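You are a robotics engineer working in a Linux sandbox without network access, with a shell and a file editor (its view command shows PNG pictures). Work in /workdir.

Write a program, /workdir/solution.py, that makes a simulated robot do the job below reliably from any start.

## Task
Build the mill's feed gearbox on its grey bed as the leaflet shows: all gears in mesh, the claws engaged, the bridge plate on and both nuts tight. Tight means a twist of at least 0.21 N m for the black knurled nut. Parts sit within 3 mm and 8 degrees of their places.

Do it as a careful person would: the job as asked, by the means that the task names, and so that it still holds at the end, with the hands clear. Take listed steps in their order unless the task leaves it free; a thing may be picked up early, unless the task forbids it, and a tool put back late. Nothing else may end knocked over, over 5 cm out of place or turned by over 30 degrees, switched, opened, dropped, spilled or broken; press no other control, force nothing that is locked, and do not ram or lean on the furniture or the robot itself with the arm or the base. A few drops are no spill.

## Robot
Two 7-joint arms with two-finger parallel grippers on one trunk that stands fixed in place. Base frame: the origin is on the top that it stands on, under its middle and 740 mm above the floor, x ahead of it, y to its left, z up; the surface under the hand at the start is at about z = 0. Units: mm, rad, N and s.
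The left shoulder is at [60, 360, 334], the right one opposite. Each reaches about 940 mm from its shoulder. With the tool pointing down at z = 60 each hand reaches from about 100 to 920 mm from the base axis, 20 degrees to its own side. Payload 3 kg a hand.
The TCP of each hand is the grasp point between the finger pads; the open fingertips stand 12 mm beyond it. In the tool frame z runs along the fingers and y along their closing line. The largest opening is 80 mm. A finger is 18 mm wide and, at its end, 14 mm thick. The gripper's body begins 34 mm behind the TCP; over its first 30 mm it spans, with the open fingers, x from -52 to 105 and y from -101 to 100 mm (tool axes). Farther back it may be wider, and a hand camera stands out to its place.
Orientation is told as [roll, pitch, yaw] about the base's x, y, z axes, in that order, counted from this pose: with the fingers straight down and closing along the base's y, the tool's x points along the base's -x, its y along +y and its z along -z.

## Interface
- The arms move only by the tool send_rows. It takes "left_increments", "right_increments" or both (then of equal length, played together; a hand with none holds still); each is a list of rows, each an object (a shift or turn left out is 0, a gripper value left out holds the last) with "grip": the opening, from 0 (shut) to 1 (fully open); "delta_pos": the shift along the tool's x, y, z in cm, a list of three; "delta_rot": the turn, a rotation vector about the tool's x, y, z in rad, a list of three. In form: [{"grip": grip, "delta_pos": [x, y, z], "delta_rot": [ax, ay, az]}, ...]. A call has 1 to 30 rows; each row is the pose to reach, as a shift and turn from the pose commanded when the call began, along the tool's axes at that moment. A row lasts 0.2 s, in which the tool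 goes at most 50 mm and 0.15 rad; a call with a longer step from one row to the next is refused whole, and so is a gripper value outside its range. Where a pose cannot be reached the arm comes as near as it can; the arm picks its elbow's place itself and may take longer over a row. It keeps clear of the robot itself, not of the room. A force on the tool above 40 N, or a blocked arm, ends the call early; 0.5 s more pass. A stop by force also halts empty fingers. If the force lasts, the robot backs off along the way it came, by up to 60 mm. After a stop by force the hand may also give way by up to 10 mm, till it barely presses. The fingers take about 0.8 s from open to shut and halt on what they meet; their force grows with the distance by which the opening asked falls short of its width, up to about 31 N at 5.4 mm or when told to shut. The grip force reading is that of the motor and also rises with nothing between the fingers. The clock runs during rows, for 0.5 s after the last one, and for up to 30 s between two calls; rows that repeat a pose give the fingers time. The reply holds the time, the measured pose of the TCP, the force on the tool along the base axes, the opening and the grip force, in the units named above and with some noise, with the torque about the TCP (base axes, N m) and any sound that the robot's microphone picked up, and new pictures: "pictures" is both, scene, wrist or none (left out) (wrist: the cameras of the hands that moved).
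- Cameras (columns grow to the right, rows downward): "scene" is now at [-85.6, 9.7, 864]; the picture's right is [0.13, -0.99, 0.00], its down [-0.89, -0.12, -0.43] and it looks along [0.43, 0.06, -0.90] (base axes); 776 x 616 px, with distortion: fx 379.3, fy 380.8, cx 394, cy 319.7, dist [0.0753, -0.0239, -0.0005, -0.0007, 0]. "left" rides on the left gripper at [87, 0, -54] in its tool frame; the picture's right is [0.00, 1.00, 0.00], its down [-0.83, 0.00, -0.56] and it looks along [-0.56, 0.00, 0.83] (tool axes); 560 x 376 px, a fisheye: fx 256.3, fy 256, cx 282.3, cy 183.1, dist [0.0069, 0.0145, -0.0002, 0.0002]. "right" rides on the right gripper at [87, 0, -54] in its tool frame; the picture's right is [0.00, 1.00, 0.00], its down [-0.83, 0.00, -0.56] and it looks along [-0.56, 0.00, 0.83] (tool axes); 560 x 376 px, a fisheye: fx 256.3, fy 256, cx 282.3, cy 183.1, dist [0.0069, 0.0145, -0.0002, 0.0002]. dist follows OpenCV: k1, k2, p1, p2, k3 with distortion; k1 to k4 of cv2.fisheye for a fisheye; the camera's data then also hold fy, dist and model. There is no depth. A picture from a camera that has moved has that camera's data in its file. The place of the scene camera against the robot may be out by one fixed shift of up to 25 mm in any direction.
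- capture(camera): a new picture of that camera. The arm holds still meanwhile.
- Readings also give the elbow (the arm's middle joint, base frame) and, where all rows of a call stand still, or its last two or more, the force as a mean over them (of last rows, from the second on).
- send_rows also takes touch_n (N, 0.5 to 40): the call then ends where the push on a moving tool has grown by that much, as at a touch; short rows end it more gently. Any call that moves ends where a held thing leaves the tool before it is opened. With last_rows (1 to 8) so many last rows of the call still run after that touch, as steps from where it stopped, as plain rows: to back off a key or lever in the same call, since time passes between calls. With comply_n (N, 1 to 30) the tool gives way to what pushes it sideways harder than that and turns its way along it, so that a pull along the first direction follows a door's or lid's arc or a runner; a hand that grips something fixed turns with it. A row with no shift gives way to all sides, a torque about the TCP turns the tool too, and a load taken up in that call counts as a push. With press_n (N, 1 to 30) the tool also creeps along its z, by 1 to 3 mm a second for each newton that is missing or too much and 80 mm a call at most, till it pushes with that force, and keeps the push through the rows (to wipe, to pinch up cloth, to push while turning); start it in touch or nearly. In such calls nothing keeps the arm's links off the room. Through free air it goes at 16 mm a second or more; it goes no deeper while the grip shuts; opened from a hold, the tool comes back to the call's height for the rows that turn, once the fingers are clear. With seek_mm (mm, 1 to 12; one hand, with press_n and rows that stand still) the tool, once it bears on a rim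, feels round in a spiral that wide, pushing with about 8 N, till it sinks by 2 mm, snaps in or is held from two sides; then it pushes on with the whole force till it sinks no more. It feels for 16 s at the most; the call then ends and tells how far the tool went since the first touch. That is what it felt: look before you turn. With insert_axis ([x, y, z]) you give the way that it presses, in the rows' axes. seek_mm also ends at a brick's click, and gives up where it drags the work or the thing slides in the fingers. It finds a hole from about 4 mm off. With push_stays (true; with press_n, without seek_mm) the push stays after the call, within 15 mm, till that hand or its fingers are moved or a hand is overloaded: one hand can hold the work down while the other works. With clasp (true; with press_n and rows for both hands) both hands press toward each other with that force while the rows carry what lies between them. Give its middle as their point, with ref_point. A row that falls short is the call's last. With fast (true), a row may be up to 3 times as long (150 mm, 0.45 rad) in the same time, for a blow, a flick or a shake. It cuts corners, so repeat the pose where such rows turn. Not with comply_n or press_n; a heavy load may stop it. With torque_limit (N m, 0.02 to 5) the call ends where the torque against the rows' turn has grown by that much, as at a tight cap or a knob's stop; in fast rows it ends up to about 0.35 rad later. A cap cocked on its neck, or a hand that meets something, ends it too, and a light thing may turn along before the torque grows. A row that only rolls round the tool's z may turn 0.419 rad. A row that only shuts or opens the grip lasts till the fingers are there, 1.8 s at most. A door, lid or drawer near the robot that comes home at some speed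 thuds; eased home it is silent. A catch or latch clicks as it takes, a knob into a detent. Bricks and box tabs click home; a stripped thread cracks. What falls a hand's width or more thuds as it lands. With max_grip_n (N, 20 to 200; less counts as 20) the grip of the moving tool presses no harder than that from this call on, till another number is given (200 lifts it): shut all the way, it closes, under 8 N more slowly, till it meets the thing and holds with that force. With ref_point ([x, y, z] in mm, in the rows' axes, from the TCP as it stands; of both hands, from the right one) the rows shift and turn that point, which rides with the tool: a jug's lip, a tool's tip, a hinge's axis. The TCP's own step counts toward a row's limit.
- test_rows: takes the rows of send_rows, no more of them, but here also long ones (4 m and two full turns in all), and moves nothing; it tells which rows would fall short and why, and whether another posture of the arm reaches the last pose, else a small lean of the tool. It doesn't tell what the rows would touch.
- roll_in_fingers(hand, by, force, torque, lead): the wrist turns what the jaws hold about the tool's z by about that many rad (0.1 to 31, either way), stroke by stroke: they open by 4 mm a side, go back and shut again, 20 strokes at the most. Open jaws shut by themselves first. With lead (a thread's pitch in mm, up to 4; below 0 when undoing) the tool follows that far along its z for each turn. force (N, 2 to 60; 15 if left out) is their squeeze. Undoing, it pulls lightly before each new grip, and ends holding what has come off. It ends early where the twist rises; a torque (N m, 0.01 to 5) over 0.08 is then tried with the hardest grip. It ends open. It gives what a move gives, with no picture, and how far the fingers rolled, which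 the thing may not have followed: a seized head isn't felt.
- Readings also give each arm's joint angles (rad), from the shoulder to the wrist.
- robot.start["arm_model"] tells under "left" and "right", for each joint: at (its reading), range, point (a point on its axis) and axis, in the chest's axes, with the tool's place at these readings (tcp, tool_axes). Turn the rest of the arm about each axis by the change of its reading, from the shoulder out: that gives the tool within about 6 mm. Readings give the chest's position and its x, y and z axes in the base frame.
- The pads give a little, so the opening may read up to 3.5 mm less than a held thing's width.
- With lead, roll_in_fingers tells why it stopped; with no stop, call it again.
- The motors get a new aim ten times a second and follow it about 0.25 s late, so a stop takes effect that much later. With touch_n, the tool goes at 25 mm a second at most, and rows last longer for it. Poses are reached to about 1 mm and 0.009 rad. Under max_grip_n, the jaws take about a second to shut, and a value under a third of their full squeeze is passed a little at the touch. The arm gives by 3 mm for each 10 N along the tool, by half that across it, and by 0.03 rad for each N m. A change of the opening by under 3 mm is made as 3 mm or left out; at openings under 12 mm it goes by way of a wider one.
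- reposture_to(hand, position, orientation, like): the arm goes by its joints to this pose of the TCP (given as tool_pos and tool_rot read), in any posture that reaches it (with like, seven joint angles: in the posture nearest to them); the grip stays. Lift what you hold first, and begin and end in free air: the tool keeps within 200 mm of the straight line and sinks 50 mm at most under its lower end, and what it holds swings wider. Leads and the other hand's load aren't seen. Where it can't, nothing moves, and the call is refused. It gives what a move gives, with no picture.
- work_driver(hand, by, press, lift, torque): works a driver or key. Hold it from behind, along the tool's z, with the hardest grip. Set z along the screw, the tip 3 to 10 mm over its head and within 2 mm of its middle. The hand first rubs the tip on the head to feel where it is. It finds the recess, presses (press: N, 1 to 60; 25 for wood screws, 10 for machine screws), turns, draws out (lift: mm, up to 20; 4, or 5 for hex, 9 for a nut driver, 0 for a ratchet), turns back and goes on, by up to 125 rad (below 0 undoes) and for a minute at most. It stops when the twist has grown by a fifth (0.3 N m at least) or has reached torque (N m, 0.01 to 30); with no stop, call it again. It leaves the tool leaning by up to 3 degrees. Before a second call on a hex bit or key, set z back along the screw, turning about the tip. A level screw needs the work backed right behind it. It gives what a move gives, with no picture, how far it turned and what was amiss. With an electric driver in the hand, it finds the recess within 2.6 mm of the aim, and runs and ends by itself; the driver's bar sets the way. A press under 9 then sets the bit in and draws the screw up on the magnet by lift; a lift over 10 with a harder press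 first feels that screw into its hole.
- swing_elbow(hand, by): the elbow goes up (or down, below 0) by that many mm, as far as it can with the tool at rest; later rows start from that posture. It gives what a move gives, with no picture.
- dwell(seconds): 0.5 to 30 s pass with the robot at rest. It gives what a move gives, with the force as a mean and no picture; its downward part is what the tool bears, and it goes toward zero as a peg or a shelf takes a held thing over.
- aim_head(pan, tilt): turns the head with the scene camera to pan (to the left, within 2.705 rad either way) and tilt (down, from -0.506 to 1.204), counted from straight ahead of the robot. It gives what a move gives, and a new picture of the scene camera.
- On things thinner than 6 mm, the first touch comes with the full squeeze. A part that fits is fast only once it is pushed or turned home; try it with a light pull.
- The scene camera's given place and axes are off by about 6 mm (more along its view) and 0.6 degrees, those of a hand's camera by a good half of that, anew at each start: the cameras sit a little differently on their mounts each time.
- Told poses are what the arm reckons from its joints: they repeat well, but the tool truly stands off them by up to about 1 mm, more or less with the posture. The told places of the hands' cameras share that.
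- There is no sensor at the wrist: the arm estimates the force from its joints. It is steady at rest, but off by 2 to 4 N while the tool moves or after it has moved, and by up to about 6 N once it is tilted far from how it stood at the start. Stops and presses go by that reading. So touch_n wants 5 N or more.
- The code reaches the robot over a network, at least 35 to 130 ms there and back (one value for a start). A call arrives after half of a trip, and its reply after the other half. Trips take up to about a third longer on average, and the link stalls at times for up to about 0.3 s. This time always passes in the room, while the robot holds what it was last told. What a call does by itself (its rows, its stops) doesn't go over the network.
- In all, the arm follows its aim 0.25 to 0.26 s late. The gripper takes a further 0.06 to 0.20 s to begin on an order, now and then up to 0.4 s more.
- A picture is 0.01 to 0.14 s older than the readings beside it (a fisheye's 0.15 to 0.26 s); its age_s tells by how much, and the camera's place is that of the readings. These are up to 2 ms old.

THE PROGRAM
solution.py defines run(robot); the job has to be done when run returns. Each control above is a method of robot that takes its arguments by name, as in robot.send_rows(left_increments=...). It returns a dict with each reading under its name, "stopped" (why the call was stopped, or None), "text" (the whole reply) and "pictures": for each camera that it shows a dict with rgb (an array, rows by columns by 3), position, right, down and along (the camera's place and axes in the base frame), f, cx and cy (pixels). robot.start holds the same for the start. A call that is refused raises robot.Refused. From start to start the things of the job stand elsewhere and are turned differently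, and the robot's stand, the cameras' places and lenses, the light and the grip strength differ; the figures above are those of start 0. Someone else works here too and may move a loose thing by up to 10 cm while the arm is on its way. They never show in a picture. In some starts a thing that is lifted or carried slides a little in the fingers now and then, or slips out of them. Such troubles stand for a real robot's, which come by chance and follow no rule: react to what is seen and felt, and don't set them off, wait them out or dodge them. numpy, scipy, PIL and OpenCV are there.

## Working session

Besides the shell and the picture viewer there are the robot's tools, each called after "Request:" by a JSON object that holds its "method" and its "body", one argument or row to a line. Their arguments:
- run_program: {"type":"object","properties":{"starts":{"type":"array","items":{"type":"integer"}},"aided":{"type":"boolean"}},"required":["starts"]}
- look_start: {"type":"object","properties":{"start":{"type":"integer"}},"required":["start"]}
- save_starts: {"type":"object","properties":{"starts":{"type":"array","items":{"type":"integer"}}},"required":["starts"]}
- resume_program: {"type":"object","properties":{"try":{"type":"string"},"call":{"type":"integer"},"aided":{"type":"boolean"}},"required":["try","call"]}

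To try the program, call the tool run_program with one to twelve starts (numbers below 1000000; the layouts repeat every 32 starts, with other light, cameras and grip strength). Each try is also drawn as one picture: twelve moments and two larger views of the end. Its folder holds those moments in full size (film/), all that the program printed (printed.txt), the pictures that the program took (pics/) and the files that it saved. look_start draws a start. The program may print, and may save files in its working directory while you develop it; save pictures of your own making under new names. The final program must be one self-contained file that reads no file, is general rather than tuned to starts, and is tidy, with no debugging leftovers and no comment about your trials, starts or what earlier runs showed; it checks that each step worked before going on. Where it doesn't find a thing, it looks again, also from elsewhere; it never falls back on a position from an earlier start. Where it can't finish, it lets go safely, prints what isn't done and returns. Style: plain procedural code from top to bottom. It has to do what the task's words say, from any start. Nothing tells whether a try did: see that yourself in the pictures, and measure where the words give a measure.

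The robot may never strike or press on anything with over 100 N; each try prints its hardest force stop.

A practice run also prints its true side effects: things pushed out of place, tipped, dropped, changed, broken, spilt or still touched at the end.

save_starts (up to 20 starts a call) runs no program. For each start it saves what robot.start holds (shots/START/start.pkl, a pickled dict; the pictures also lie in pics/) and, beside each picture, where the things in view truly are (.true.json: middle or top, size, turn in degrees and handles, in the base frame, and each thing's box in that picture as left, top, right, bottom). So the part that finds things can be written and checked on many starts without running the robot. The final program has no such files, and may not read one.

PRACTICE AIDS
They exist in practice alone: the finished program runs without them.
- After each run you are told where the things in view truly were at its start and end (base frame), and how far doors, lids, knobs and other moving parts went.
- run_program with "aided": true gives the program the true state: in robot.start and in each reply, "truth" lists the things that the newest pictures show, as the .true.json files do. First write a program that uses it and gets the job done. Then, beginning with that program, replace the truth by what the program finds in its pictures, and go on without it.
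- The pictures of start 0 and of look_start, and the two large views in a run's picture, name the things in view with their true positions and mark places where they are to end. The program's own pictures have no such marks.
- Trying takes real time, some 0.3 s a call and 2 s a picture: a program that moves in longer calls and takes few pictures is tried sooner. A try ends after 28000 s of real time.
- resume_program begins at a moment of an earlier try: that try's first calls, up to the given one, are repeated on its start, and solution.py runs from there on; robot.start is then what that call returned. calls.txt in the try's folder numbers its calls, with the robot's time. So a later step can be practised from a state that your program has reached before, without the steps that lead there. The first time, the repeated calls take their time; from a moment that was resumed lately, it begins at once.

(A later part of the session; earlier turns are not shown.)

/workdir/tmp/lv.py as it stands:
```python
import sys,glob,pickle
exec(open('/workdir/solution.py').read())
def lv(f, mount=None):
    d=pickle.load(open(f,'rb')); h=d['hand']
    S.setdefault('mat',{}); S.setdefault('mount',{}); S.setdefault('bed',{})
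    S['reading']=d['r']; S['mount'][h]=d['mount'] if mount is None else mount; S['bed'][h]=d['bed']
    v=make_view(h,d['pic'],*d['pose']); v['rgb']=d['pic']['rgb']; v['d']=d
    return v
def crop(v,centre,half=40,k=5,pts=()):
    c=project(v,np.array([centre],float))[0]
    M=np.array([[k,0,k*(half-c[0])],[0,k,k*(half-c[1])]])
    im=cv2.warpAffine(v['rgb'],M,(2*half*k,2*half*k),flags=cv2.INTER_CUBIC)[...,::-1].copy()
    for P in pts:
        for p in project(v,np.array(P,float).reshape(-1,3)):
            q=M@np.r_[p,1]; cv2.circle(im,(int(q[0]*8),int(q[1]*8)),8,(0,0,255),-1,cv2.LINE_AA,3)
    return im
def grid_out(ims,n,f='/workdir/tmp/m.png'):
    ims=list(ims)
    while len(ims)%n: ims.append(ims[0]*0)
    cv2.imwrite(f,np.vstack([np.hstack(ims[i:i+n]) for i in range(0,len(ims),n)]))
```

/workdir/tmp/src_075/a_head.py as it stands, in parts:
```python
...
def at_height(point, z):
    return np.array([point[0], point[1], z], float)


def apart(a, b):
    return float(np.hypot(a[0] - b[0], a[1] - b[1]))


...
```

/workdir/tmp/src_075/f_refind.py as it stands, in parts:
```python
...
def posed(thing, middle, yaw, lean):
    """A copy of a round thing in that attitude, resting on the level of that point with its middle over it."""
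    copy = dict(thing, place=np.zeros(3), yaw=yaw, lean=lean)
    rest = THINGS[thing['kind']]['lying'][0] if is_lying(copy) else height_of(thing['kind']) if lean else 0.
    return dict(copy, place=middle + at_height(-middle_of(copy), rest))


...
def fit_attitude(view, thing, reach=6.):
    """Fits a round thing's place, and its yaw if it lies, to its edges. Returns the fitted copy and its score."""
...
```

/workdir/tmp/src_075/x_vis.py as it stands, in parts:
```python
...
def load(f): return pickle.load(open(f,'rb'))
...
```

```bash
cd /workdir && cat > tmp/i2.py <<'EOF'
exec(open('/workdir/tmp/lv.py').read())
import os
out=[]
for run in sorted(glob.glob('/workdir/runs/06[0167]_*'))[int(sys.argv[1])::2]:
    for f in sorted(glob.glob(run+'/v*.pkl'))[20:]:
        d=pickle.load(open(f,'rb'))
        B=[t for t in d['things'] if t['kind']=='brass gear']
        if not B: continue
        b=B[0]
        if not b['loose']: break
        pos=d['pose'][0]
        if b['place'][2]==0 and apart(pos,b['place'])<25 and pos[2]<120:
            v=lv(f); 
            up=fit_attitude(v,dict(b,lean=0.)); dn=fit_attitude(v,posed(b,at_height(b['place'],0),0.,np.pi))
            out.append('%s/%s z%.0f lean%.1f %.2f %.2f %+.2f'%(run[-12:],f[-10:-6],pos[2],b['lean'],up[1],dn[1],dn[1]-up[1]))
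print(' | '.join(out))
EOF
(OMP_NUM_THREADS=1 timeout 100 python3 tmp/i2.py 0 > tmp/o0.txt 2>&1 & OMP_NUM_THREADS=1 timeout 100 python3 tmp/i2.py 1 > tmp/o1.txt 2>&1; wait); cat tmp/o0.txt tmp/o1.txt; for f in runs/06[0167]_*/log.txt; do echo -n "$(grep -c "^('brass gear'" $f) "; done; echo; grep -l "lean 3.14" runs/*/log.txt | while read f; do echo $f $(grep "lean 3.14" $f | cut -d, -f1 | sort | uniq -c | tr '\n' ' '); done
```

```text
060_start154/_bra z69 lean0.0 0.84 0.81 -0.03 | 060_start171/_bra z70 lean0.0 0.78 0.73 -0.05 | 060_start176/_bra z69 lean0.0 0.85 0.82 -0.03 | 060_start179/_bra z69 lean0.0 0.80 0.73 -0.07 | 060_start184/_bra z69 lean0.0 0.84 0.80 -0.04 | 060_start190/_bra z69 lean0.0 0.81 0.77 -0.03 | 061_start192/_bra z69 lean0.0 0.83 0.71 -0.12 | 061_start194/_bra z69 lean0.0 0.74 0.73 -0.01 | 061_start194/_bra z116 lean0.0 0.52 0.51 -0.01 | 061_start196/_bra z69 lean0.0 0.82 0.78 -0.05 | 061_start198/_bra z69 lean0.0 0.83 0.81 -0.02 | 061_start200/_bra z69 lean0.0 0.79 0.76 -0.03 | 061_start202/_bra z69 lean0.0 0.81 0.78 -0.03 | 066_start204/_bra z69 lean0.0 0.85 0.80 -0.05 | 066_start206/_bra z69 lean0.0 0.83 0.80 -0.03 | 066_start208/_bra z69 lean0.0 0.81 0.77 -0.03 | 066_start210/_bra z69 lean0.0 0.76 0.78 +0.02 | 066_start212/_bra z69 lean0.0 0.83 0.73 -0.10 | 066_start214/_bra z69 lean0.0 0.81 0.80 -0.01 | 067_start218/_bra z69 lean0.0 0.83 0.78 -0.06 | 067_start222/_bra z69 lean0.0 0.80 0.77 -0.04 | 067_start224/_bra z69 lean0.0 0.80 0.74 -0.06 | 067_start226/_bra z69 lean0.0 0.84 0.81 -0.03
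060_start156/_bra z69 lean0.0 0.82 0.80 -0.02 | 060_start174/_bra z69 lean0.0 0.84 0.81 -0.03 | 060_start178/_bra z69 lean0.0 0.74 0.78 +0.04 | 060_start182/_bra z69 lean0.0 0.83 0.81 -0.02 | 060_start189/_bra z70 lean0.0 0.83 0.82 -0.01 | 060_start191/_bra z69 lean0.0 0.83 0.81 -0.02 | 061_start193/_bra z69 lean0.0 0.84 0.73 -0.11 | 061_start195/_bra z69 lean0.0 0.79 0.76 -0.02 | 061_start197/_bra z70 lean0.0 0.84 0.72 -0.12 | 061_start199/_bra z69 lean0.0 0.83 0.78 -0.05 | 061_start201/_bra z69 lean0.0 0.80 0.75 -0.05 | 061_start203/_bra z69 lean0.0 0.80 0.76 -0.04 | 066_start205/_bra z69 lean0.0 0.83 0.79 -0.04 | 066_start207/_bra z69 lean0.0 0.81 0.73 -0.09 | 066_start209/_bra z69 lean0.0 0.83 0.78 -0.06 | 066_start211/_bra z70 lean0.0 0.81 0.77 -0.04 | 066_start213/_bra z69 lean0.0 0.65 0.77 +0.12 | 066_start213/_bra z69 lean0.0 0.77 0.74 -0.03 | 066_start215/_bra z69 lean0.0 0.80 0.78 -0.02 | 067_start217/_bra z69 lean0.0 0.82 0.76 -0.06 | 067_start219/_bra z70 lean0.0 0.55 0.65 +0.09 | 067_start219/_bra z69 lean0.0 0.82 0.78 -0.04 | 067_start221/_bra z69 lean0.0 0.86 0.82 -0.04 | 067_start223/_bra z69 lean0.0 0.81 0.77 -0.04 | 067_start225/_bra z69 lean0.0 0.71 0.70 -0.01 | 067_start227/_bra z69 lean0.0 0.79 0.76 -0.03
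1 1 1 1 1 1 1 1 1 1 1 1 3 1 2 1 1 3 1 1 1 1 1 1 1 1 1 3 1 1 1 2 4 2 1 1 0 1 1 4 0 1 1 1 3 1 1 1 
runs/033_start33/log.txt 1 try lean 3.14 yaw 0.00 floor 0 [ 110.3 -230.01 12. ] filled 0.64 [0.83] [0.47] spread 0.0 => 1.11 1 try lean 3.14 yaw 0.00 floor 0 [ 399.6 -377.51 11.5 ] filled 0.65 [0.53] [0.19] spread 0.0 => 0.84 1 try lean 3.14 yaw 0.00 floor 0 [ 471.8 -262.21 9.5 ] filled 0.74 [0.55] [0.2] spread 0.0 => 0.94 1 try lean 3.14 yaw 0.00 floor 0 [179.1 64.69 8.5 ] filled 0.79 [0.38] [0.11] spread 0.0 => 0.90 1 try lean 3.14 yaw 0.00 floor 0 [181.9 -14.41 23.5 ] filled 0.34 [0.59] [0.33] spread 0.0 => 0.68 1 try lean 3.14 yaw 0.00 floor 0 [359. 266.59 23.5 ] filled 0.39 [0.63] [0.38] spread 0.0 => 0.77 1 try lean 3.14 yaw 0.00 floor 0 [397.62 56.1 12. ] filled 0.65 [0.8] [0.47] spread 0.0 => 1.12 1 try lean 3.14 yaw 0.00 floor 0 [426.9 328.59 23.5 ] filled 0.39 [0.61] [0.36] spread 0.0 => 0.74 1 try lean 3.14 yaw 0.00 floor 0 [452.3 154.09 8.5 ] filled 0.78 [0.37] [0.09] spread 0.0 => 0.87 1 try lean 3.14 yaw 0.00 floor 0 [453.7 35.09 21. ] filled 0.44 [0.43] [0.15] spread 0.0 => 0.58
runs/033_start66/log.txt 1 try lean 3.14 yaw 0.00 floor 0 [ 43. -200.22 11.5 ] filled 0.59 [0.7] [0.33] spread 0.0 => 0.92 1 try lean 3.14 yaw 0.00 floor 0 [ 199.9 -276.82 21. ] filled 0.33 [0.58] [0.29] spread 0.0 => 0.62 1 try lean 3.14 yaw 0.00 floor 0 [ 315.7 -244.92 12. ] filled 0.66 [0.8] [0.45] spread 0.0 => 1.11 1 try lean 3.14 yaw 0.00 floor 0 [ 405.3 -250.02 8.5 ] filled 0.76 [0.41] [0.15] spread 0.0 => 0.91 1 try lean 3.14 yaw 0.00 floor 0 [118.7 24.08 9.5 ] filled 0.74 [0.62] [0.27] spread 0.0 => 1.00 1 try lean 3.14 yaw 0.00 floor 0 [329.7 8.68 8.5 ] filled 0.63 [0.51] [0.28] spread 0.0 => 0.91 1 try lean 3.14 yaw 0.00 floor 0 [357.7 169.98 23.5 ] filled 0.37 [0.62 0.63] [0.36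 0.38] spread 2.6 => 0.70 1 try lean 3.14 yaw 0.00 floor 0 [359.3 170.78 23.5 ] filled 0.39 [0.61] [0.36] spread 0.0 => 0.75 1 try lean 3.14 yaw 0.00 floor 0 [433.5 207.88 23.5 ] filled 0.00 [0.12 0.09] [-0.21 -0.25] spread 8.4 => -0.35 1 try lean 3.14 yaw 0.00 floor 0 [434.61 168.57 11.5 ] filled 0.59 [0.48] [0.15] spread 0.0 => 0.74 1 try lean 3.14 yaw 0.00 floor 0 [500.4 363.78 23.5 ] filled 0.38 [0.59] [0.33] spread 0.0 => 0.71 1 try lean 3.14 yaw 0.00 floor 0 [83.3 92.18 23.5 ] filled 0.37 [0.64] [0.39] spread 0.0 => 0.76
runs/033_start67/log.txt 1 try lean 3.14 yaw 0.00 floor 0 [ 121.2 -144.36 9.5 ] filled 0.69 [0.58] [0.23] spread 0.0 => 0.93 1 try lean 3.14 yaw 0.00 floor 0 [ 352.8 -224.56 21. ] filled 0.35 [0.51] [0.24] spread 0.0 => 0.59 1 try lean 3.14 yaw 0.00 floor 0 [ 391.7 -292.06 12. ] filled 0.67 [0.78] [0.44] spread 0.0 => 1.11 1 try lean 3.14 yaw 0.00 floor 0 [159.6 32.04 11.5 ] filled 0.61 [0.52] [0.18] spread 0.0 => 0.78 1 try lean 3.14 yaw 0.00 floor 0 [337.1 356.44 23.5 ] filled 0.37 [0.62] [0.37] spread 0.0 => 0.74 1 try lean 3.14 yaw 0.00 floor 0 [446.6 176.64 23.5 ] filled 0.39 [0.65] [0.41] spread 0.0 => 0.79 1 try lean 3.14 yaw 0.00 floor 0 [527.2 242.74 23.5 ] filled 0.38 [0.64] [0.38] spread 0.0 => 0.76
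runs/034_start72/log.txt 1 try lean 3.14 yaw 0.00 floor 0 [323.8 -5. 23.5] filled 0.20 [0.64 0.5 ] [0.39 0.23] spread 4.4 => 0.45 1 try lean 3.14 yaw 0.00 floor 0 [332.8 23.55 23.5 ] filled 0.18 [0.62 0.46] [0.36 0.19] spread 6.8 => 0.35 1 try lean 3.14 yaw 0.00 floor 0 [339.7 -40.27 23.5 ] filled 0.31 [0.71] [0.47] spread 0.0 => 0.78 1 try lean 3.14 yaw 0.00 floor 0 [340.5 -37.67 23.5 ] filled 0.38 [0.63 0.69] [0.37 0.45] spread 3.6 => 0.73 1 try lean 3.14 yaw 0.00 floor 0 [341.5 -39.56 23.5 ] filled 0.32 [0.71] [0.47] spread 0.0 => 0.79 1 try lean 3.14 yaw 0.00 floor 0 [347. 48.94 23.5 ] filled 0.32 [0.73] [0.5] spread 0.0 => 0.82 1 try lean 3.14 yaw 0.00 floor 0 [347.46 47.07 23.5 ] filled 0.37 [0.73] [0.49] spread 0.0 => 0.86 1 try lean 3.14 yaw 0.00 floor 0 [351.86 47.17 23.5 ] filled 0.41 [0.72 0.64] [0.48 0.39] spread 2.4 => 0.81 1 try lean 3.14 yaw 0.00 floor 0 [408.2 306.14 23.5 ] filled 0.38 [0.63] [0.38] spread 0.0 => 0.76 1 try lean 3.14 yaw 0.00 floor 20 [346.1 -6.35 43.5 ] filled 0.12 [0.27 0.5 ] [-0.03 0.23] spread 7.2 => 0.11
runs/035_start77/log.txt 1 try lean 3.14 yaw 0.00 floor 0 [ 138.2 -133.3 8.5] filled 0.79 [0.36] [0.08] spread 0.0 => 0.87 1 try lean 3.14 yaw 0.00 floor 0 [ 208. -396.8 11.5] filled 0.67 [0.69] [0.33] spread 0.0 => 1.00 1 try lean 3.14 yaw 0.00 floor 0 [ 344.7 -307.1 21. ] filled 0.41 [0.5] [0.22] spread 0.0 => 0.63 1 try lean 3.14 yaw 0.00 floor 0 [ 456.7 -353.6 9.5] filled 0.73 [0.63] [0.27] spread 0.0 => 1.00 1 try lean 3.14 yaw 0.00 floor 0 [ 466.32 -409.16 12. ] filled 0.66 [0.82 0.84] [0.46 0.48] spread 3.3 => 1.08 1 try lean 3.14 yaw 0.00 floor 0 [ 469.82 -406.16 12. ] filled 0.65 [0.8] [0.46] spread 0.0 => 1.11 1 try lean 3.14 yaw 0.00 floor 0 [ 469.86 -488.02 12. ] filled 0.65 [0.8] [0.45] spread 0.0 => 1.11 1 try lean 3.14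 yaw 0.00 floor 0 [ 470.3 -487.5 12. ] filled 0.65 [0.8] [0.46] spread 0.0 => 1.10 1 try lean 3.14 yaw 0.00 floor 0 [ 470.86 -489.02 12. ] filled 0.66 [0.8 0.82] [0.44 0.45] spread 2.5 => 1.07 1 try lean 3.14 yaw 0.00 floor 0 [145.26 245. 23.5 ] filled 0.66 [0.7] [0.4] spread 0.0 => 1.06 1 try lean 3.14 yaw 0.00 floor 0 [145.6 244.5 23.5] filled 0.67 [0.58] [0.29] spread 0.0 => 0.95 1 try lean 3.14 yaw 0.00 floor 0 [148.86 244.4 23.5 ] filled 0.59 [0.58] [0.27] spread 0.0 => 0.86 1 try lean 3.14 yaw 0.00 floor 0 [150.46 244.7 23.5 ] filled 0.57 [0.58 0.58] [0.26 0.26] spread 2.1 => 0.80 1 try lean 3.14 yaw 0.00 floor 0 [162. 103.9 23.5] filled 0.38 [0.62] [0.37] spread 0.0 => 0.74 1 try lean 3.14 yaw 0.00 floor 0 [175.6 179.9 23.5] filled 0.39 [0.62] [0.37] spread 0.0 => 0.76 1 try lean 3.14 yaw 0.00 floor 0 [390. 192.9 8.5] filled 0.75 [0.37] [0.08] spread 0.0 => 0.83 1 try lean 3.14 yaw 0.00 floor 0 [398.07 199.94 8.5 ] filled 0.77 [0.36] [0.08] spread 0.0 => 0.85 1 try lean 3.14 yaw 0.00 floor 0 [398.27 198.84 8.5 ] filled 0.71 [0.41 0.45] [0.15 0.2 ] spread 0.8 => 0.88 1 try lean 3.14 yaw 0.00 floor 0 [498.45 127.85 11.5 ] filled 0.62 [0.58] [0.23] spread 0.0 => 0.84 1 try lean 3.14 yaw 0.00 floor 0 [499.13 137.85 11.5 ] filled 0.56 [0.48] [0.15] spread 0.0 => 0.71 1 try lean 3.14 yaw 0.00 floor 0 [500.75 143.75 11.5 ] filled 0.67 [0.54] [0.19] spread 0.0 => 0.86 1 try lean 3.14 yaw 0.00 floor 0 [500.75 145.25 11.5 ] filled 0.67 [0.53] [0.19] spread 0.0 => 0.85 1 try lean 3.14 yaw 0.00 floor 0 [502.03 130.95 11.5 ] filled 0.62 [0.64 0.57] [0.27 0.22] spread 5.1 => 0.79
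runs/039_start78/log.txt 1 try lean 3.14 yaw 0.00 floor 0 [ 223.6 -195.12 9.5 ] filled 0.69 [0.58] [0.23] spread 0.0 => 0.91 1 try lean 3.14 yaw 0.00 floor 0 [ 224.29 -194.94 9.5 ] filled 0.68 [0.6] [0.24] spread 0.0 => 0.92 1 try lean 3.14 yaw 0.00 floor 0 [ 224.89 -195.54 9.5 ] filled 0.72 [0.67 0.65] [0.3 0.29] spread 1.0 => 1.00 1 try lean 3.14 yaw 0.00 floor 0 [ 269. -195.64 9.5 ] filled 0.60 [0.65 0.65] [0.28 0.29] spread 1.1 => 0.87 1 try lean 3.14 yaw 0.00 floor 0 [ 269.1 -195.92 9.5 ] filled 0.73 [0.67 0.64] [0.3 0.28] spread 0.8 => 1.01 1 try lean 3.14 yaw 0.00 floor 0 [ 269.6 -195.92 9.5 ] filled 0.70 [0.59] [0.23] spread 0.0 => 0.94 1 try lean 3.14 yaw 0.00 floor 0 [ 313.3 -204.22 12. ] filled 0.66 [0.75] [0.42] spread 0.0 => 1.08 1 try lean 3.14 yaw 0.00 floor 0 [ 320.19 -210.15 12. ] filled 0.67 [0.76 0.76] [0.39 0.4 ] spread 8.2 => 0.94 1 try lean 3.14 yaw 0.00 floor 0 [ 326.59 -203.95 12. ] filled 0.66 [0.74] [0.41] spread 0.0 => 1.07 1 try lean 3.14 yaw 0.00 floor 0 [ 421.7 -144.42 8.5 ] filled 0.77 [0.38] [0.11] spread 0.0 => 0.88 1 try lean 3.14 yaw 0.00 floor 0 [ 492.8 -153.72 21. ] filled 0.43 [0.45] [0.17] spread 0.0 => 0.60 1 try lean 3.14 yaw 0.00 floor 0 [215.3 404.28 23.5 ] filled 0.61 [0.62] [0.33] spread 0.0 => 0.94 1 try lean 3.14 yaw 0.00 floor 0 [354.89 204.9 8.5 ] filled 0.78 [0.37] [0.09] spread 0.0 => 0.87 1 try lean 3.14 yaw 0.00 floor 0 [354.9 193.68 8.5 ] filled 0.75 [0.38] [0.1] spread 0.0 => 0.85 1 try lean 3.14 yaw 0.00 floor 0 [355.29 204.8 8.5 ] filled 0.68 [0.45 0.39] [0.19 0.12] spread 0.5 => 0.82 1 try lean 3.14 yaw 0.00 floor 0 [355.76 80.03 23.5 ] filled 0.37 [0.58 0.63] [0.32 0.38] spread 6.6 => 0.62 1 try lean 3.14 yaw 0.00 floor 0 [356.86 77.53 23.5 ] filled 0.34 [0.64] [0.39] spread 0.0 => 0.74 1 try lean 3.14 yaw 0.00 floor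 0 [365.8 74.98 23.5 ] filled 0.36 [0.64] [0.4] spread 0.0 => 0.76 1 try lean 3.14 yaw 0.00 floor 0 [368.65 80.17 23.5 ] filled 0.39 [0.64] [0.39] spread 0.0 => 0.78 1 try lean 3.14 yaw 0.00 floor 0 [372.65 81.17 23.5 ] filled 0.39 [0.63 0.6 ] [0.38 0.35] spread 2.3 => 0.72 1 try lean 3.14 yaw 0.00 floor 0 [386. -30.62 11.5 ] filled 0.65 [0.48] [0.14] spread 0.0 => 0.79 1 try lean 3.14 yaw 0.00 floor 0 [423.8 356.58 23.5 ] filled 0.00 [0.08 0.12] [-0.25 -0.21] spread 5.7 => -0.31 1 try lean 3.14 yaw 0.00 floor 0 [480. 415.48 23.5 ] filled 0.39 [0.57 0.63] [0.31 0.37] spread 6.1 => 0.64 1 try lean 3.14 yaw 0.00 floor 0 [481.54 427.18 23.5 ] filled 0.39 [0.59 0.63] [0.33 0.38] spread 1.8 => 0.71 1 try lean 3.14 yaw 0.00 floor 0 [482. 417.48 23.5 ] filled 0.37 [0.57] [0.31] spread 0.0 => 0.68 1 try lean 3.14 yaw 0.00 floor 0 [483.24 428.48 23.5 ] filled 0.38 [0.58] [0.32] spread 0.0 => 0.70 1 CANDIDATE 0 bush [448. 355.68 0. ] -0.31 [423.8 356.58 23.5 ] lean 3.14 yaw 0.00 truly [([480.0
runs/040_start100/log.txt 1 try lean 3.14 yaw 0.00 floor 0 [ 77.3 -182.31 9.5 ] filled 0.71 [0.74] [0.36] spread 0.0 => 1.07 1 try lean 3.14 yaw 0.00 floor 0 [ 103. -217.51 9.5 ] filled 0.06 [0.28 0.23] [-0.02 -0.06] spread 7.4 => -0.09 1 try lean 3.14 yaw 0.00 floor 0 [ 122.9 -245.11 9.5 ] filled 0.67 [0.74 0.26] [ 0.37 -0.03] spread 5.2 => 0.76 1 try lean 3.14 yaw 0.00 floor 0 [ 128.9 -248.21 9.5 ] filled 0.76 [0.63] [0.29] spread 0.0 => 1.04 1 try lean 3.14 yaw 0.00 floor 0 [ 229.5 -306.71 21. ] filled 0.42 [0.57] [0.29] spread 0.0 => 0.72 1 try lean 3.14 yaw 0.00 floor 0 [ 320.4 -284.41 11.5 ] filled 0.65 [0.56] [0.22] spread 0.0 => 0.86 1 try lean 3.14 yaw 0.00 floor 0 [ 322. -283.61 11.5 ] filled 0.67 [0.75] [0.37] spread 0.0 => 1.04 1 try lean 3.14 yaw 0.00 floor 0 [ 400.18 -221.06 9.5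 ] filled 0.72 [0.59] [0.23] spread 0.0 => 0.96 1 try lean 3.14 yaw 0.00 floor 0 [ 432.4 -174.21 23.5 ] filled 0.39 [0.62] [0.36] spread 0.0 => 0.76 1 try lean 3.14 yaw 0.00 floor 0 [ 454.5 -257.51 12. ] filled 0.66 [0.79] [0.46] spread 0.0 => 1.11 1 try lean 3.14 yaw 0.00 floor 0 [137.8 -52.11 8.5 ] filled 0.78 [0.41] [0.14] spread 0.0 => 0.92 1 try lean 3.14 yaw 0.00 floor 0 [271. 145.79 23.5 ] filled 0.32 [0.42] [0.14] spread 0.0 => 0.46 1 try lean 3.14 yaw 0.00 floor 0 [345. 178.39 8.5 ] filled 0.72 [0.46] [0.21] spread 0.0 => 0.93 1 try lean 3.14 yaw 0.00 floor 0 [418.4 186.59 23.5 ] filled 0.39 [0.65] [0.4] spread 0.0 => 0.80
runs/040_start104/log.txt 1 try lean 3.14 yaw 0.00 floor 0 [ 204.5 -295.62 21. ] filled 0.38 [0.6] [0.3] spread 0.0 => 0.67 1 try lean 3.14 yaw 0.00 floor 0 [ 311.3 -292.92 12. ] filled 0.66 [0.79] [0.46] spread 0.0 => 1.11 1 try lean 3.14 yaw 0.00 floor 0 [ 441.5 -212.02 9.5 ] filled 0.76 [0.55] [0.21] spread 0.0 => 0.97 1 try lean 3.14 yaw 0.00 floor 0 [ 461.5 -334.52 11.5 ] filled 0.65 [0.52] [0.18] spread 0.0 => 0.84 1 try lean 3.14 yaw 0.00 floor 0 [141.4 -91.92 8.5 ] filled 0.77 [0.41] [0.14] spread 0.0 => 0.91 1 try lean 3.14 yaw 0.00 floor 0 [279. 86.97 8.5 ] filled 0.18 [0.27 0.23] [-0.03 -0.09] spread 3.7 => 0.06 1 try lean 3.14 yaw 0.00 floor 0 [286.5 -1.53 8.5 ] filled 0.10 [0.36 0.23] [ 0.08 -0.09] spread 6.7 => -0.01 1 try lean 3.14 yaw 0.00 floor 0 [298.9 -92.73 8.5 ] filled 0.07 [0.32 0.16] [ 0.03 -0.19] spread 6.9 => -0.11 1 try lean 3.14 yaw 0.00 floor 0 [299.1 20.17 8.5 ] filled 0.11 [0.35 0.16] [ 0.06 -0.19] spread 10.7 => -0.11 1 try lean 3.14 yaw 0.00 floor 0 [361.6 -42.12 23.5 ] filled 0.31 [0.43] [0.15] spread 0.0 => 0.46 1 try lean 3.14 yaw 0.00 floor 0 [366.8 39.58 23.5 ] filled 0.30 [0.41] [0.12] spread 0.0 => 0.43 1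 try lean 3.14 yaw 0.00 floor 0 [405.3 310.68 23.5 ] filled 0.36 [0.66] [0.41] spread 0.0 => 0.77 1 try lean 3.14 yaw 0.00 floor 0 [88.3 4.17 8.5 ] filled 0.34 [0.5 0.2] [ 0.26 -0.13] spread 5.7 => 0.32 1 try lean 3.14 yaw 0.00 floor 0 [90.1 3.97 8.5 ] filled 0.34 [0.49 0.23] [ 0.25 -0.09] spread 4.6 => 0.36 1 try lean 3.14 yaw 0.00 floor 0 [95.7 2.98 8.5 ] filled 0.35 [0.5 0.2] [ 0.26 -0.13] spread 5.8 => 0.33 1 try lean 3.14 yaw 0.00 floor 0 [95.8 3.77 8.5 ] filled 0.35 [0.5 0.18] [ 0.26 -0.15] spread 5.0 => 0.33 1 try lean 3.14 yaw 0.00 floor 10 [271.1 90.37 18.5 ] filled 0.19 [0.34 0.32] [0.05 0.02] spread 2.9 => 0.18 1 try lean 3.14 yaw 0.00 floor 10 [276.8 71.47 18.5 ] filled 0.18 [0.28 0.2 ] [-0.03 -0.13] spread 10.8 => -0.06 1 try lean 3.14 yaw 0.00 floor 20 [ 290.5 -101.43 28.5 ] filled 0.07 [0.33 0.31] [0.05 0.01] spread 2.7 => 0.06 1 try lean 3.14 yaw 0.00 floor 20 [268.7 75.07 28.5 ] filled 0.17 [0.34 0.3 ] [0.05 0. ] spread 6.7 => 0.09 1 try lean 3.14 yaw 0.00 floor 20 [287.5 3.37 28.5 ] filled 0.13 [0.42 0.45] [0.16 0.2 ] spread 12.3 => 0.12 1 try lean 3.14 yaw 0.00 floor 20 [288.5 -8.33 28.5 ] filled 0.12 [0.37 0.43] [0.09 0.16] spread 1.0 => 0.24 1 try lean 3.14 yaw 0.00 floor 78 [277. 113.27 86.5 ] filled 0.07 [0.3 0.3] [-0.01 0. ] spread 9.8 => -0.08 1 try lean 3.14 yaw 0.00 floor 78 [280. 115.37 86.5 ] filled 0.07 [0.2 0.29] [-0.13 -0.01] spread 8.1 => -0.12 1 try lean 3.14 yaw 0.00 floor 78 [307.3 -32.53 86.5 ] filled 0.06 [0.41 0.5 ] [0.15 0.26] spread 11.1 => 0.10 1 CANDIDATE nut [294. -6.83 0. ] 0.24 [288.5 -8.33 28.5 ] lean 3.14 yaw 0.00 truly [([95.0
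< truncated lines 12-127 >
...4 1 try lean 3.14 yaw 0.00 floor 0 [ 251.92 -503.27 11.5 ] filled 0.54 [0.53] [0.19] spread 0.0 => 0.62 1 try lean 3.14 yaw 0.00 floor 0 [ 252.12 -504.37 11.5 ] filled 0.54 [0.58] [0.23] spread 0.0 => 0.66 1 try lean 3.14 yaw 0.00 floor 0 [ 252.14 -503.34 11.5 ] filled 0.54 [0.56] [0.22] spread 0.0 => 0.65 1 try lean 3.14 yaw 0.00 floor 0 [ 252.34 -504.44 11.5 ] filled 0.55 [0.45] [0.13] spread 0.0 => 0.57 1 try lean 3.14 yaw 0.00 floor 0 [ 252.91 -503.3 11.5 ] filled 0.51 [0.5 0.48] [0.16 0.15] spread 1.1 => 0.54 1 try lean 3.14 yaw 0.00 floor 0 [ 252.98 -503.15 11.5 ] filled 0.51 [0.5 0.49] [0.16 0.16] spread 1.4 => 0.54 1 try lean 3.14 yaw 0.00 floor 0 [ 253.03 -503.9 11.5 ] filled 0.51 [0.5 0.46] [0.17 0.13] spread 1.4 => 0.53 1 try lean 3.14 yaw 0.00 floor 0 [ 253.08 -504.71 11.5 ] filled 0.54 [0.41] [0.09] spread 0.0 => 0.52 1 try lean 3.14 yaw 0.00 floor 0 [ 253.12 -504.51 11.5 ] filled 0.52 [0.49 0.48] [0.16 0.15] spread 1.2 => 0.54 1 try lean 3.14 yaw 0.00 floor 0 [ 253.15 -502.55 11.5 ] filled 0.52 [0.5 0.47] [0.17 0.14] spread 1.3 => 0.54 1 try lean 3.14 yaw 0.00 floor 0 [ 253.37 -502.06 11.5 ] filled 0.51 [0.52 0.47] [0.18 0.14] spread 0.9 => 0.55 1 try lean 3.14 yaw 0.00 floor 0 [ 253.52 -505.67 11.5 ] filled 0.54 [0.43] [0.1] spread 0.0 => 0.54 1 try lean 3.14 yaw 0.00 floor 0 [ 253.6 -503.09 11.5 ] filled 0.51 [0.5 0.47] [0.16 0.14] spread 1.4 => 0.54 1 try lean 3.14 yaw 0.00 floor 0 [ 253.62 -505.36 11.5 ] filled 0.51 [0.51 0.48] [0.17 0.15] spread 1.6 => 0.54 1 try lean 3.14 yaw 0.00 floor 0 [ 253.63 -505.77 11.5 ] filled 0.55 [0.42] [0.09] spread 0.0 => 0.53 1 try lean 3.14 yaw 0.00 floor 0 [ 253.74 -506.34 11.5 ] filled 0.54 [0.41] [0.09] spread 0.0 => 0.53 1 try lean 3.14 yaw 0.00 floor 0 [ 253.82 -505.36 11.5 ] filled 0.51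 [0.5 0.47] [0.16 0.14] spread 1.7 => 0.53 1 try lean 3.14 yaw 0.00 floor 0 [ 253.84 -505.51 11.5 ] filled 0.51 [0.5 0.49] [0.16 0.16] spread 2.0 => 0.53 1 try lean 3.14 yaw 0.00 floor 0 [ 253.86 -505.3 11.5 ] filled 0.52 [0.49 0.47] [0.16 0.14] spread 1.3 => 0.53 1 try lean 3.14 yaw 0.00 floor 0 [ 253.88 -502.24 11.5 ] filled 0.52 [0.51 0.49] [0.17 0.15] spread 1.8 => 0.54 1 try lean 3.14 yaw 0.00 floor 0 [ 253.94 -505.31 11.5 ] filled 0.52 [0.5 0.48] [0.16 0.15] spread 1.7 => 0.54 1 try lean 3.14 yaw 0.00 floor 0 [ 257.25 -498.95 11.5 ] filled 0.57 [0.39] [0.07] spread 0.0 => 0.54 1 try lean 3.14 yaw 0.00 floor 0 [ 257.28 -499.35 11.5 ] filled 0.57 [0.4] [0.08] spread 0.0 => 0.55 1 try lean 3.14 yaw 0.00 floor 0 [ 257.31 -500.1 11.5 ] filled 0.57 [0.38] [0.07] spread 0.0 => 0.53 1 try lean 3.14 yaw 0.00 floor 0 [ 257.32 -500.91 11.5 ] filled 0.57 [0.39] [0.07] spread 0.0 => 0.53 1 try lean 3.14 yaw 0.00 floor 0 [ 257.33 -501.93 11.5 ] filled 0.56 [0.4] [0.08] spread 0.0 => 0.53 1 try lean 3.14 yaw 0.00 floor 0 [ 257.43 -500.7 11.5 ] filled 0.57 [0.37] [0.06] spread 0.0 => 0.52 1 try lean 3.14 yaw 0.00 floor 0 [ 257.61 -498.25 11.5 ] filled 0.56 [0.39] [0.07] spread 0.0 => 0.52 1 try lean 3.14 yaw 0.00 floor 0 [ 257.62 -501.86 11.5 ] filled 0.57 [0.41] [0.09] spread 0.0 => 0.55 1 try lean 3.14 yaw 0.00 floor 0 [ 257.67 -498.96 11.5 ] filled 0.57 [0.39] [0.07] spread 0.0 => 0.53 1 try lean 3.14 yaw 0.00 floor 0 [ 257.7 -497.95 11.5 ] filled 0.57 [0.4] [0.08] spread 0.0 => 0.54 1 try lean 3.14 yaw 0.00 floor 0 [ 257.7 -499.99 11.5 ] filled 0.57 [0.38] [0.06] spread 0.0 => 0.52 1 try lean 3.14 yaw 0.00 floor 0 [ 257.73 -499.9 11.5 ] filled 0.57 [0.39] [0.08] spread 0.0 => 0.53 1 try lean 3.14 yaw 0.00 floor 0 [ 257.73 -501.97 11.5 ] filled 0.53 [0.38] [0.07] spread 0.0 =>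 0.49 1 try lean 3.14 yaw 0.00 floor 0 [ 257.75 -499.55 11.5 ] filled 0.54 [0.41] [0.09] spread 0.0 => 0.52 1 try lean 3.14 yaw 0.00 floor 0 [ 257.75 -502.32 11.5 ] filled 0.56 [0.41] [0.09] spread 0.0 => 0.54 1 try lean 3.14 yaw 0.00 floor 0 [ 257.81 -500. 11.5 ] filled 0.56 [0.39] [0.07] spread 0.0 => 0.53 1 try lean 3.14 yaw 0.00 floor 0 [ 257.82 -501.53 11.5 ] filled 0.56 [0.4] [0.08] spread 0.0 => 0.54 1 try lean 3.14 yaw 0.00 floor 0 [ 257.84 -501.64 11.5 ] filled 0.54 [0.4] [0.08] spread 0.0 => 0.51 1 try lean 3.14 yaw 0.00 floor 0 [ 257.88 -498.74 11.5 ] filled 0.58 [0.38] [0.07] spread 0.0 => 0.54 1 try lean 3.14 yaw 0.00 floor 0 [ 257.88 -501.71 11.5 ] filled 0.53 [0.4] [0.08] spread 0.0 => 0.50 1 try lean 3.14 yaw 0.00 floor 0 [ 257.93 -501.9 11.5 ] filled 0.56 [0.37] [0.06] spread 0.0 => 0.51 1 try lean 3.14 yaw 0.00 floor 0 [ 257.97 -498.76 11.5 ] filled 0.55 [0.39] [0.07] spread 0.0 => 0.51 1 try lean 3.14 yaw 0.00 floor 0 [ 258.1 -497.95 11.5 ] filled 0.55 [0.4] [0.08] spread 0.0 => 0.52 1 try lean 3.14 yaw 0.00 floor 0 [ 258.12 -502.77 11.5 ] filled 0.57 [0.38] [0.06] spread 0.0 => 0.53 1 try lean 3.14 yaw 0.00 floor 0 [ 258.21 -498.85 11.5 ] filled 0.58 [0.39] [0.08] spread 0.0 => 0.54 1 try lean 3.14 yaw 0.00 floor 0 [ 258.22 -501.87 11.5 ] filled 0.55 [0.4] [0.08] spread 0.0 => 0.52 1 try lean 3.14 yaw 0.00 floor 0 [ 258.28 -499.85 11.5 ] filled 0.54 [0.41] [0.09] spread 0.0 => 0.52 1 try lean 3.14 yaw 0.00 floor 0 [ 258.42 -502.26 11.5 ] filled 0.55 [0.4] [0.08] spread 0.0 => 0.52 1 try lean 3.14 yaw 0.00 floor 0 [ 258.44 -502.21 11.5 ] filled 0.57 [0.39] [0.07] spread 0.0 => 0.54 1 try lean 3.14 yaw 0.00 floor 0 [ 258.48 -500.04 11.5 ] filled 0.54 [0.41] [0.09] spread 0.0 => 0.52 1 try lean 3.14 yaw 0.00 floor 0 [ 258.6 -500.19 11.5 ] filled 0.54 [0.39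] [0.07] spread 0.0 => 0.50 1 try lean 3.14 yaw 0.00 floor 0 [ 70. 250.85 23.5 ] filled 0.53 [0.71] [0.37] spread 0.0 => 0.79 1 try lean 3.14 yaw 0.00 floor 0 [ 71. 250.15 23.5 ] filled 0.61 [0.87] [0.52] spread 0.0 => 1.01 1 try lean 3.14 yaw 0.00 floor 0 [326.5 165.95 23.5 ] filled 0.39 [0.63] [0.38] spread 0.0 => 0.67
runs/067_start221/log.txt 1 try lean 3.14 yaw 0.00 floor 0 [ 140.9 -194.46 8.5 ] filled 0.70 [0.45] [0.2] spread 0.0 => 0.79 1 try lean 3.14 yaw 0.00 floor 0 [ 302.4 -365.26 9.5 ] filled 0.75 [0.62] [0.26] spread 0.0 => 0.90 1 try lean 3.14 yaw 0.00 floor 0 [ 365.5 -247.36 11.5 ] filled 0.61 [0.51] [0.17] spread 0.0 => 0.68 1 try lean 3.14 yaw 0.00 floor 0 [ 546.3 -313.66 21. ] filled 0.29 [0.55] [0.28] spread 0.0 => 0.46 1 try lean 3.14 yaw 0.00 floor 0 [148.3 -1.56 23.5 ] filled 0.39 [0.67] [0.42] spread 0.0 => 0.70 1 try lean 3.14 yaw 0.00 floor 0 [197.5 -56.76 23.5 ] filled 0.30 [0.68] [0.43] spread 0.0 => 0.62 1 try lean 3.14 yaw 0.00 floor 0 [238.8 261.14 23.5 ] filled 0.36 [0.62] [0.36] spread 0.0 => 0.62 1 try lean 3.14 yaw 0.00 floor 0 [364.2 -94.56 12. ] filled 0.58 [0.83] [0.48] spread 0.0 => 0.95 1 try lean 3.14 yaw 0.00 floor 0 [505.3 211.84 8.5 ] filled 0.77 [0.44] [0.18] spread 0.0 => 0.85
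runs/067_start222/log.txt 1 try lean 3.14 yaw 0.00 floor 0 [ 186.1 -120.79 23.5 ] filled 0.32 [0.6] [0.34] spread 0.0 => 0.56 1 try lean 3.14 yaw 0.00 floor 0 [ 293.1 -451.59 8.5 ] filled 0.69 [0.38] [0.12] spread 0.0 => 0.70 1 try lean 3.14 yaw 0.00 floor 0 [ 321.3 -108.19 23.5 ] filled 0.22 [0.62] [0.37] spread 0.0 => 0.48 1 try lean 3.14 yaw 0.00 floor 0 [ 363.1 -398.99 12. ] filled 0.66 [0.77] [0.44] spread 0.0 => 0.98 1 try lean 3.14 yaw 0.00 floor 0 [ 372.86 -131.05 11.5 ] filled 0.32 [0.75 0.69] [0.37 0.32] spread 0.7 => 0.54 1 try lean 3.14 yaw 0.00 floor 0 [ 373.16 -130.35 11.5 ] filled 0.51 [0.75 0.72] [0.37 0.34] spread 0.4 => 0.75 1 try lean 3.14 yaw 0.00 floor 0 [ 383.32 -156.72 11.5 ] filled 0.59 [0.5] [0.17] spread 0.0 => 0.65 1 try lean 3.14 yaw 0.00 floor 0 [ 387.02 -159.42 11.5 ] filled 0.55 [0.61 0.62] [0.25 0.27] spread 3.8 => 0.64 1 try lean 3.14 yaw 0.00 floor 0 [ 390.12 -163.82 11.5 ] filled 0.38 [0.55 0.54] [0.2 0.2] spread 7.3 => 0.36 1 try lean 3.14 yaw 0.00 floor 0 [ 400.19 -212.57 8.5 ] filled 0.70 [0.41] [0.14] spread 0.0 => 0.73 1 try lean 3.14 yaw 0.00 floor 0 [ 449.34 -279.29 11.5 ] filled 0.65 [0.48] [0.15] spread 0.0 => 0.68 1 try lean 3.14 yaw 0.00 floor 0 [ 450.9 -276.29 11.5 ] filled 0.66 [0.48] [0.15] spread 0.0 => 0.69 1 try lean 3.14 yaw 0.00 floor 0 [ 453.1 -276.42 11.5 ] filled 0.65 [0.48] [0.14] spread 0.0 => 0.69 1 try lean 3.14 yaw 0.00 floor 0 [ 453.3 -273.92 11.5 ] filled 0.65 [0.62 0.61] [0.26 0.25] spread 4.3 => 0.73 1 try lean 3.14 yaw 0.00 floor 0 [ 453.84 -272.79 11.5 ] filled 0.65 [0.61 0.62] [0.26 0.27] spread 4.4 => 0.73 1 try lean 3.14 yaw 0.00 floor 0 [ 531.1 -384.19 9.5 ] filled 0.73 [0.56] [0.22] spread 0.0 => 0.83 1 try lean 3.14 yaw 0.00 floor 0 [125.6 -28.59 21. ] filled 0.37 [0.5] [0.23] spread 0.0 => 0.49 1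 try lean 3.14 yaw 0.00 floor 0 [313. 249.31 23.5 ] filled 0.31 [0.65] [0.41] spread 0.0 => 0.61 1 try lean 3.14 yaw 0.00 floor 0 [326.7 101.31 8.5 ] filled 0.75 [0.38] [0.1] spread 0.0 => 0.74 1 try lean 3.14 yaw 0.00 floor 10 [ 373.06 -130.55 21.5 ] filled 0.28 [0.33 0.37] [0.02 0.06] spread 0.8 => 0.20 1 try lean 3.14 yaw 0.00 floor 20 [ 304.8 -113.89 43.5 ] filled 0.02 [0.23] [-0.08] spread 0.0 => -0.17 1 CANDIDATE steel gear [ 400.16 -184.55 0. ] 0.75 [ 373.16 -130.35 11.5 ] lean 3.14 yaw 0.00 truly [] 1 ('steel gear'
runs/067_start223/log.txt 1 try lean 3.14 yaw 0.00 floor 0 [ 348.3 -163.99 11.5 ] filled 0.63 [0.56] [0.22] spread 0.0 => 0.73 1 try lean 3.14 yaw 0.00 floor 0 [ 97.3 -40.09 12. ] filled 0.60 [0.76] [0.43] spread 0.0 => 0.92 1 try lean 3.14 yaw 0.00 floor 0 [107.9 212.11 23.5 ] filled 0.42 [0.6] [0.34] spread 0.0 => 0.66 1 try lean 3.14 yaw 0.00 floor 0 [158.3 111.01 8.5 ] filled 0.75 [0.39] [0.12] spread 0.0 => 0.75 1 try lean 3.14 yaw 0.00 floor 0 [175.1 182.81 21. ] filled 0.36 [0.48] [0.21] spread 0.0 => 0.46 1 try lean 3.14 yaw 0.00 floor 0 [193.7 266.21 23.5 ] filled 0.39 [0.58] [0.33] spread 0.0 => 0.61 1 try lean 3.14 yaw 0.00 floor 0 [320.3 253.21 8.5 ] filled 0.58 [0.4] [0.12] spread 0.0 => 0.59 1 try lean 3.14 yaw 0.00 floor 0 [406.5 322.21 23.5 ] filled 0.38 [0.64] [0.39] spread 0.0 => 0.66 1 try lean 3.14 yaw 0.00 floor 0 [458.5 -38.49 9.5 ] filled 0.72 [0.55] [0.2] spread 0.0 => 0.81
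runs/067_start224/log.txt 1 try lean 3.14 yaw 0.00 floor 0 [ 220.3 -270.31 12. ] filled 0.64 [0.74] [0.42] spread 0.0 => 0.95 1 try lean 3.14 yaw 0.00 floor 0 [ 339. -323.61 8.5 ] filled 0.71 [0.43] [0.17] spread 0.0 => 0.76 1 try lean 3.14 yaw 0.00 floor 0 [ 371.7 -220.71 8.5 ] filled 0.70 [0.46] [0.21] spread 0.0 => 0.80 1 try lean 3.14 yaw 0.00 floor 0 [ 430.4 -227.21 21. ] filled 0.41 [0.48] [0.21] spread 0.0 => 0.51 1 try lean 3.14 yaw 0.00 floor 0 [ 97.1 190.29 23.5 ] filled 0.39 [0.6] [0.34] spread 0.0 => 0.62 1 try lean 3.14 yaw 0.00 floor 0 [168. 124.39 23.5 ] filled 0.38 [0.6] [0.35] spread 0.0 => 0.62 1 try lean 3.14 yaw 0.00 floor 0 [357.8 -55.41 9.5 ] filled 0.71 [0.64] [0.27] spread 0.0 => 0.87 1 try lean 3.14 yaw 0.00 floor 0 [463.7 14.19 11.5 ] filled 0.63 [0.49] [0.16] spread 0.0 => 0.67 1 try lean 3.14 yaw 0.00 floor 0 [505. 221.69 23.5 ] filled 0.23 [0.64] [0.39] spread 0.0 => 0.51
runs/067_start225/log.txt 1 try lean 3.14 yaw 0.00 floor 0 [ 115.5 -224.82 12. ] filled 0.58 [0.71] [0.4] spread 0.0 => 0.87 1 try lean 3.14 yaw 0.00 floor 0 [ 401.5 -367.92 11.5 ] filled 0.66 [0.52] [0.18] spread 0.0 => 0.73 1 try lean 3.14 yaw 0.00 floor 0 [ 406.79 -373.67 11.5 ] filled 0.66 [0.53] [0.19] spread 0.0 => 0.74 1 try lean 3.14 yaw 0.00 floor 0 [ 409.49 -380.47 11.5 ] filled 0.65 [0.64 0.66] [0.28 0.29] spread 3.9 => 0.77 1 try lean 3.14 yaw 0.00 floor 0 [ 473. -262.02 9.5 ] filled 0.76 [0.56] [0.21] spread 0.0 => 0.86 1 try lean 3.14 yaw 0.00 floor 0 [179. 65.18 8.5 ] filled 0.79 [0.36] [0.08] spread 0.0 => 0.76 1 try lean 3.14 yaw 0.00 floor 0 [188.1 -16.62 23.5 ] filled 0.32 [0.67] [0.43] spread 0.0 => 0.64 1 try lean 3.14 yaw 0.00 floor 0 [359.7 265.78 23.5 ] filled 0.37 [0.63] [0.38] spread 0.0 => 0.64 1 try lean 3.14 yaw 0.00 floor 0 [427.6 328.58 23.5 ]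 filled 0.38 [0.61] [0.36] spread 0.0 => 0.62 1 try lean 3.14 yaw 0.00 floor 0 [452.8 154.38 8.5 ] filled 0.78 [0.35] [0.06] spread 0.0 => 0.73 1 try lean 3.14 yaw 0.00 floor 0 [454.2 34.88 21. ] filled 0.43 [0.41] [0.12] spread 0.0 => 0.45
runs/067_start226/log.txt 1 try lean 3.14 yaw 0.00 floor 0 [ 42. -202.08 11.5 ] filled 0.55 [0.57] [0.22] spread 0.0 => 0.66 1 try lean 3.14 yaw 0.00 floor 0 [ 44.9 -192.98 11.5 ] filled 0.52 [0.46] [0.13] spread 0.0 => 0.54 1 try lean 3.14 yaw 0.00 floor 0 [ 45.1 -192.48 11.5 ] filled 0.52 [0.46] [0.13] spread 0.0 => 0.55 1 try lean 3.14 yaw 0.00 floor 0 [ 206.5 -273.98 21. ] filled 0.31 [0.51] [0.25] spread 0.0 => 0.45 1 try lean 3.14 yaw 0.00 floor 0 [ 318.7 -241.88 12. ] filled 0.65 [0.82] [0.47] spread 0.0 => 1.01 1 try lean 3.14 yaw 0.00 floor 0 [ 406.5 -250.98 8.5 ] filled 0.71 [0.45] [0.2] spread 0.0 => 0.80 1 try lean 3.14 yaw 0.00 floor 0 [119. 24.42 9.5 ] filled 0.70 [0.58] [0.23] spread 0.0 => 0.82 1 try lean 3.14 yaw 0.00 floor 0 [330.5 8.52 8.5 ] filled 0.58 [0.52] [0.29] spread 0.0 => 0.76 1 try lean 3.14 yaw 0.00 floor 0 [435.52 169.04 11.5 ] filled 0.58 [0.52] [0.18] spread 0.0 => 0.65 1 try lean 3.14 yaw 0.00 floor 0 [442.4 201.12 23.5 ] filled 0.38 [0.62] [0.37] spread 0.0 => 0.64 1 try lean 3.14 yaw 0.00 floor 0 [500.8 363.62 23.5 ] filled 0.40 [0.61] [0.36] spread 0.0 => 0.65 1 try lean 3.14 yaw 0.00 floor 0 [88.9 97.42 23.5 ] filled 0.37 [0.65] [0.41] spread 0.0 => 0.67
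runs/067_start227/log.txt 1 try lean 3.14 yaw 0.00 floor 0 [ 120.9 -145.17 9.5 ] filled 0.72 [0.59] [0.24] spread 0.0 => 0.85 1 try lean 3.14 yaw 0.00 floor 0 [ 338.4 -138.87 8.5 ] filled 0.72 [0.43] [0.17] spread 0.0 => 0.78 1 try lean 3.14 yaw 0.00 floor 0 [ 342.2 -437.27 8.5 ] filled 0.71 [0.42] [0.15] spread 0.0 => 0.75 1 try lean 3.14 yaw 0.00 floor 0 [ 350.5 -217.47 21. ] filled 0.38 [0.53] [0.26] spread 0.0 => 0.53 1 try lean 3.14 yaw 0.00 floor 0 [ 394.9 -287.87 12. ] filled 0.66 [0.75] [0.42] spread 0.0 => 0.97 1 try lean 3.14 yaw 0.00 floor 0 [161.2 30.63 11.5 ] filled 0.62 [0.49] [0.15] spread 0.0 => 0.67 1 try lean 3.14 yaw 0.00 floor 0 [339. 354.33 23.5 ] filled 0.36 [0.63] [0.38] spread 0.0 => 0.63 1 try lean 3.14 yaw 0.00 floor 0 [446.7 177.03 23.5 ] filled 0.39 [0.63] [0.37] spread 0.0 => 0.66 1 try lean 3.14 yaw 0.00 floor 0 [527.9 243.13 23.5 ] filled 0.40 [0.62] [0.37] spread 0.0 => 0.65
runs/073_start217/log.txt 1 try lean 3.14 yaw 0.00 floor 0 [ 67.7 -110.66 11.5 ] filled 0.72 [0.54] [0.2] spread 0.0 => 0.80
```

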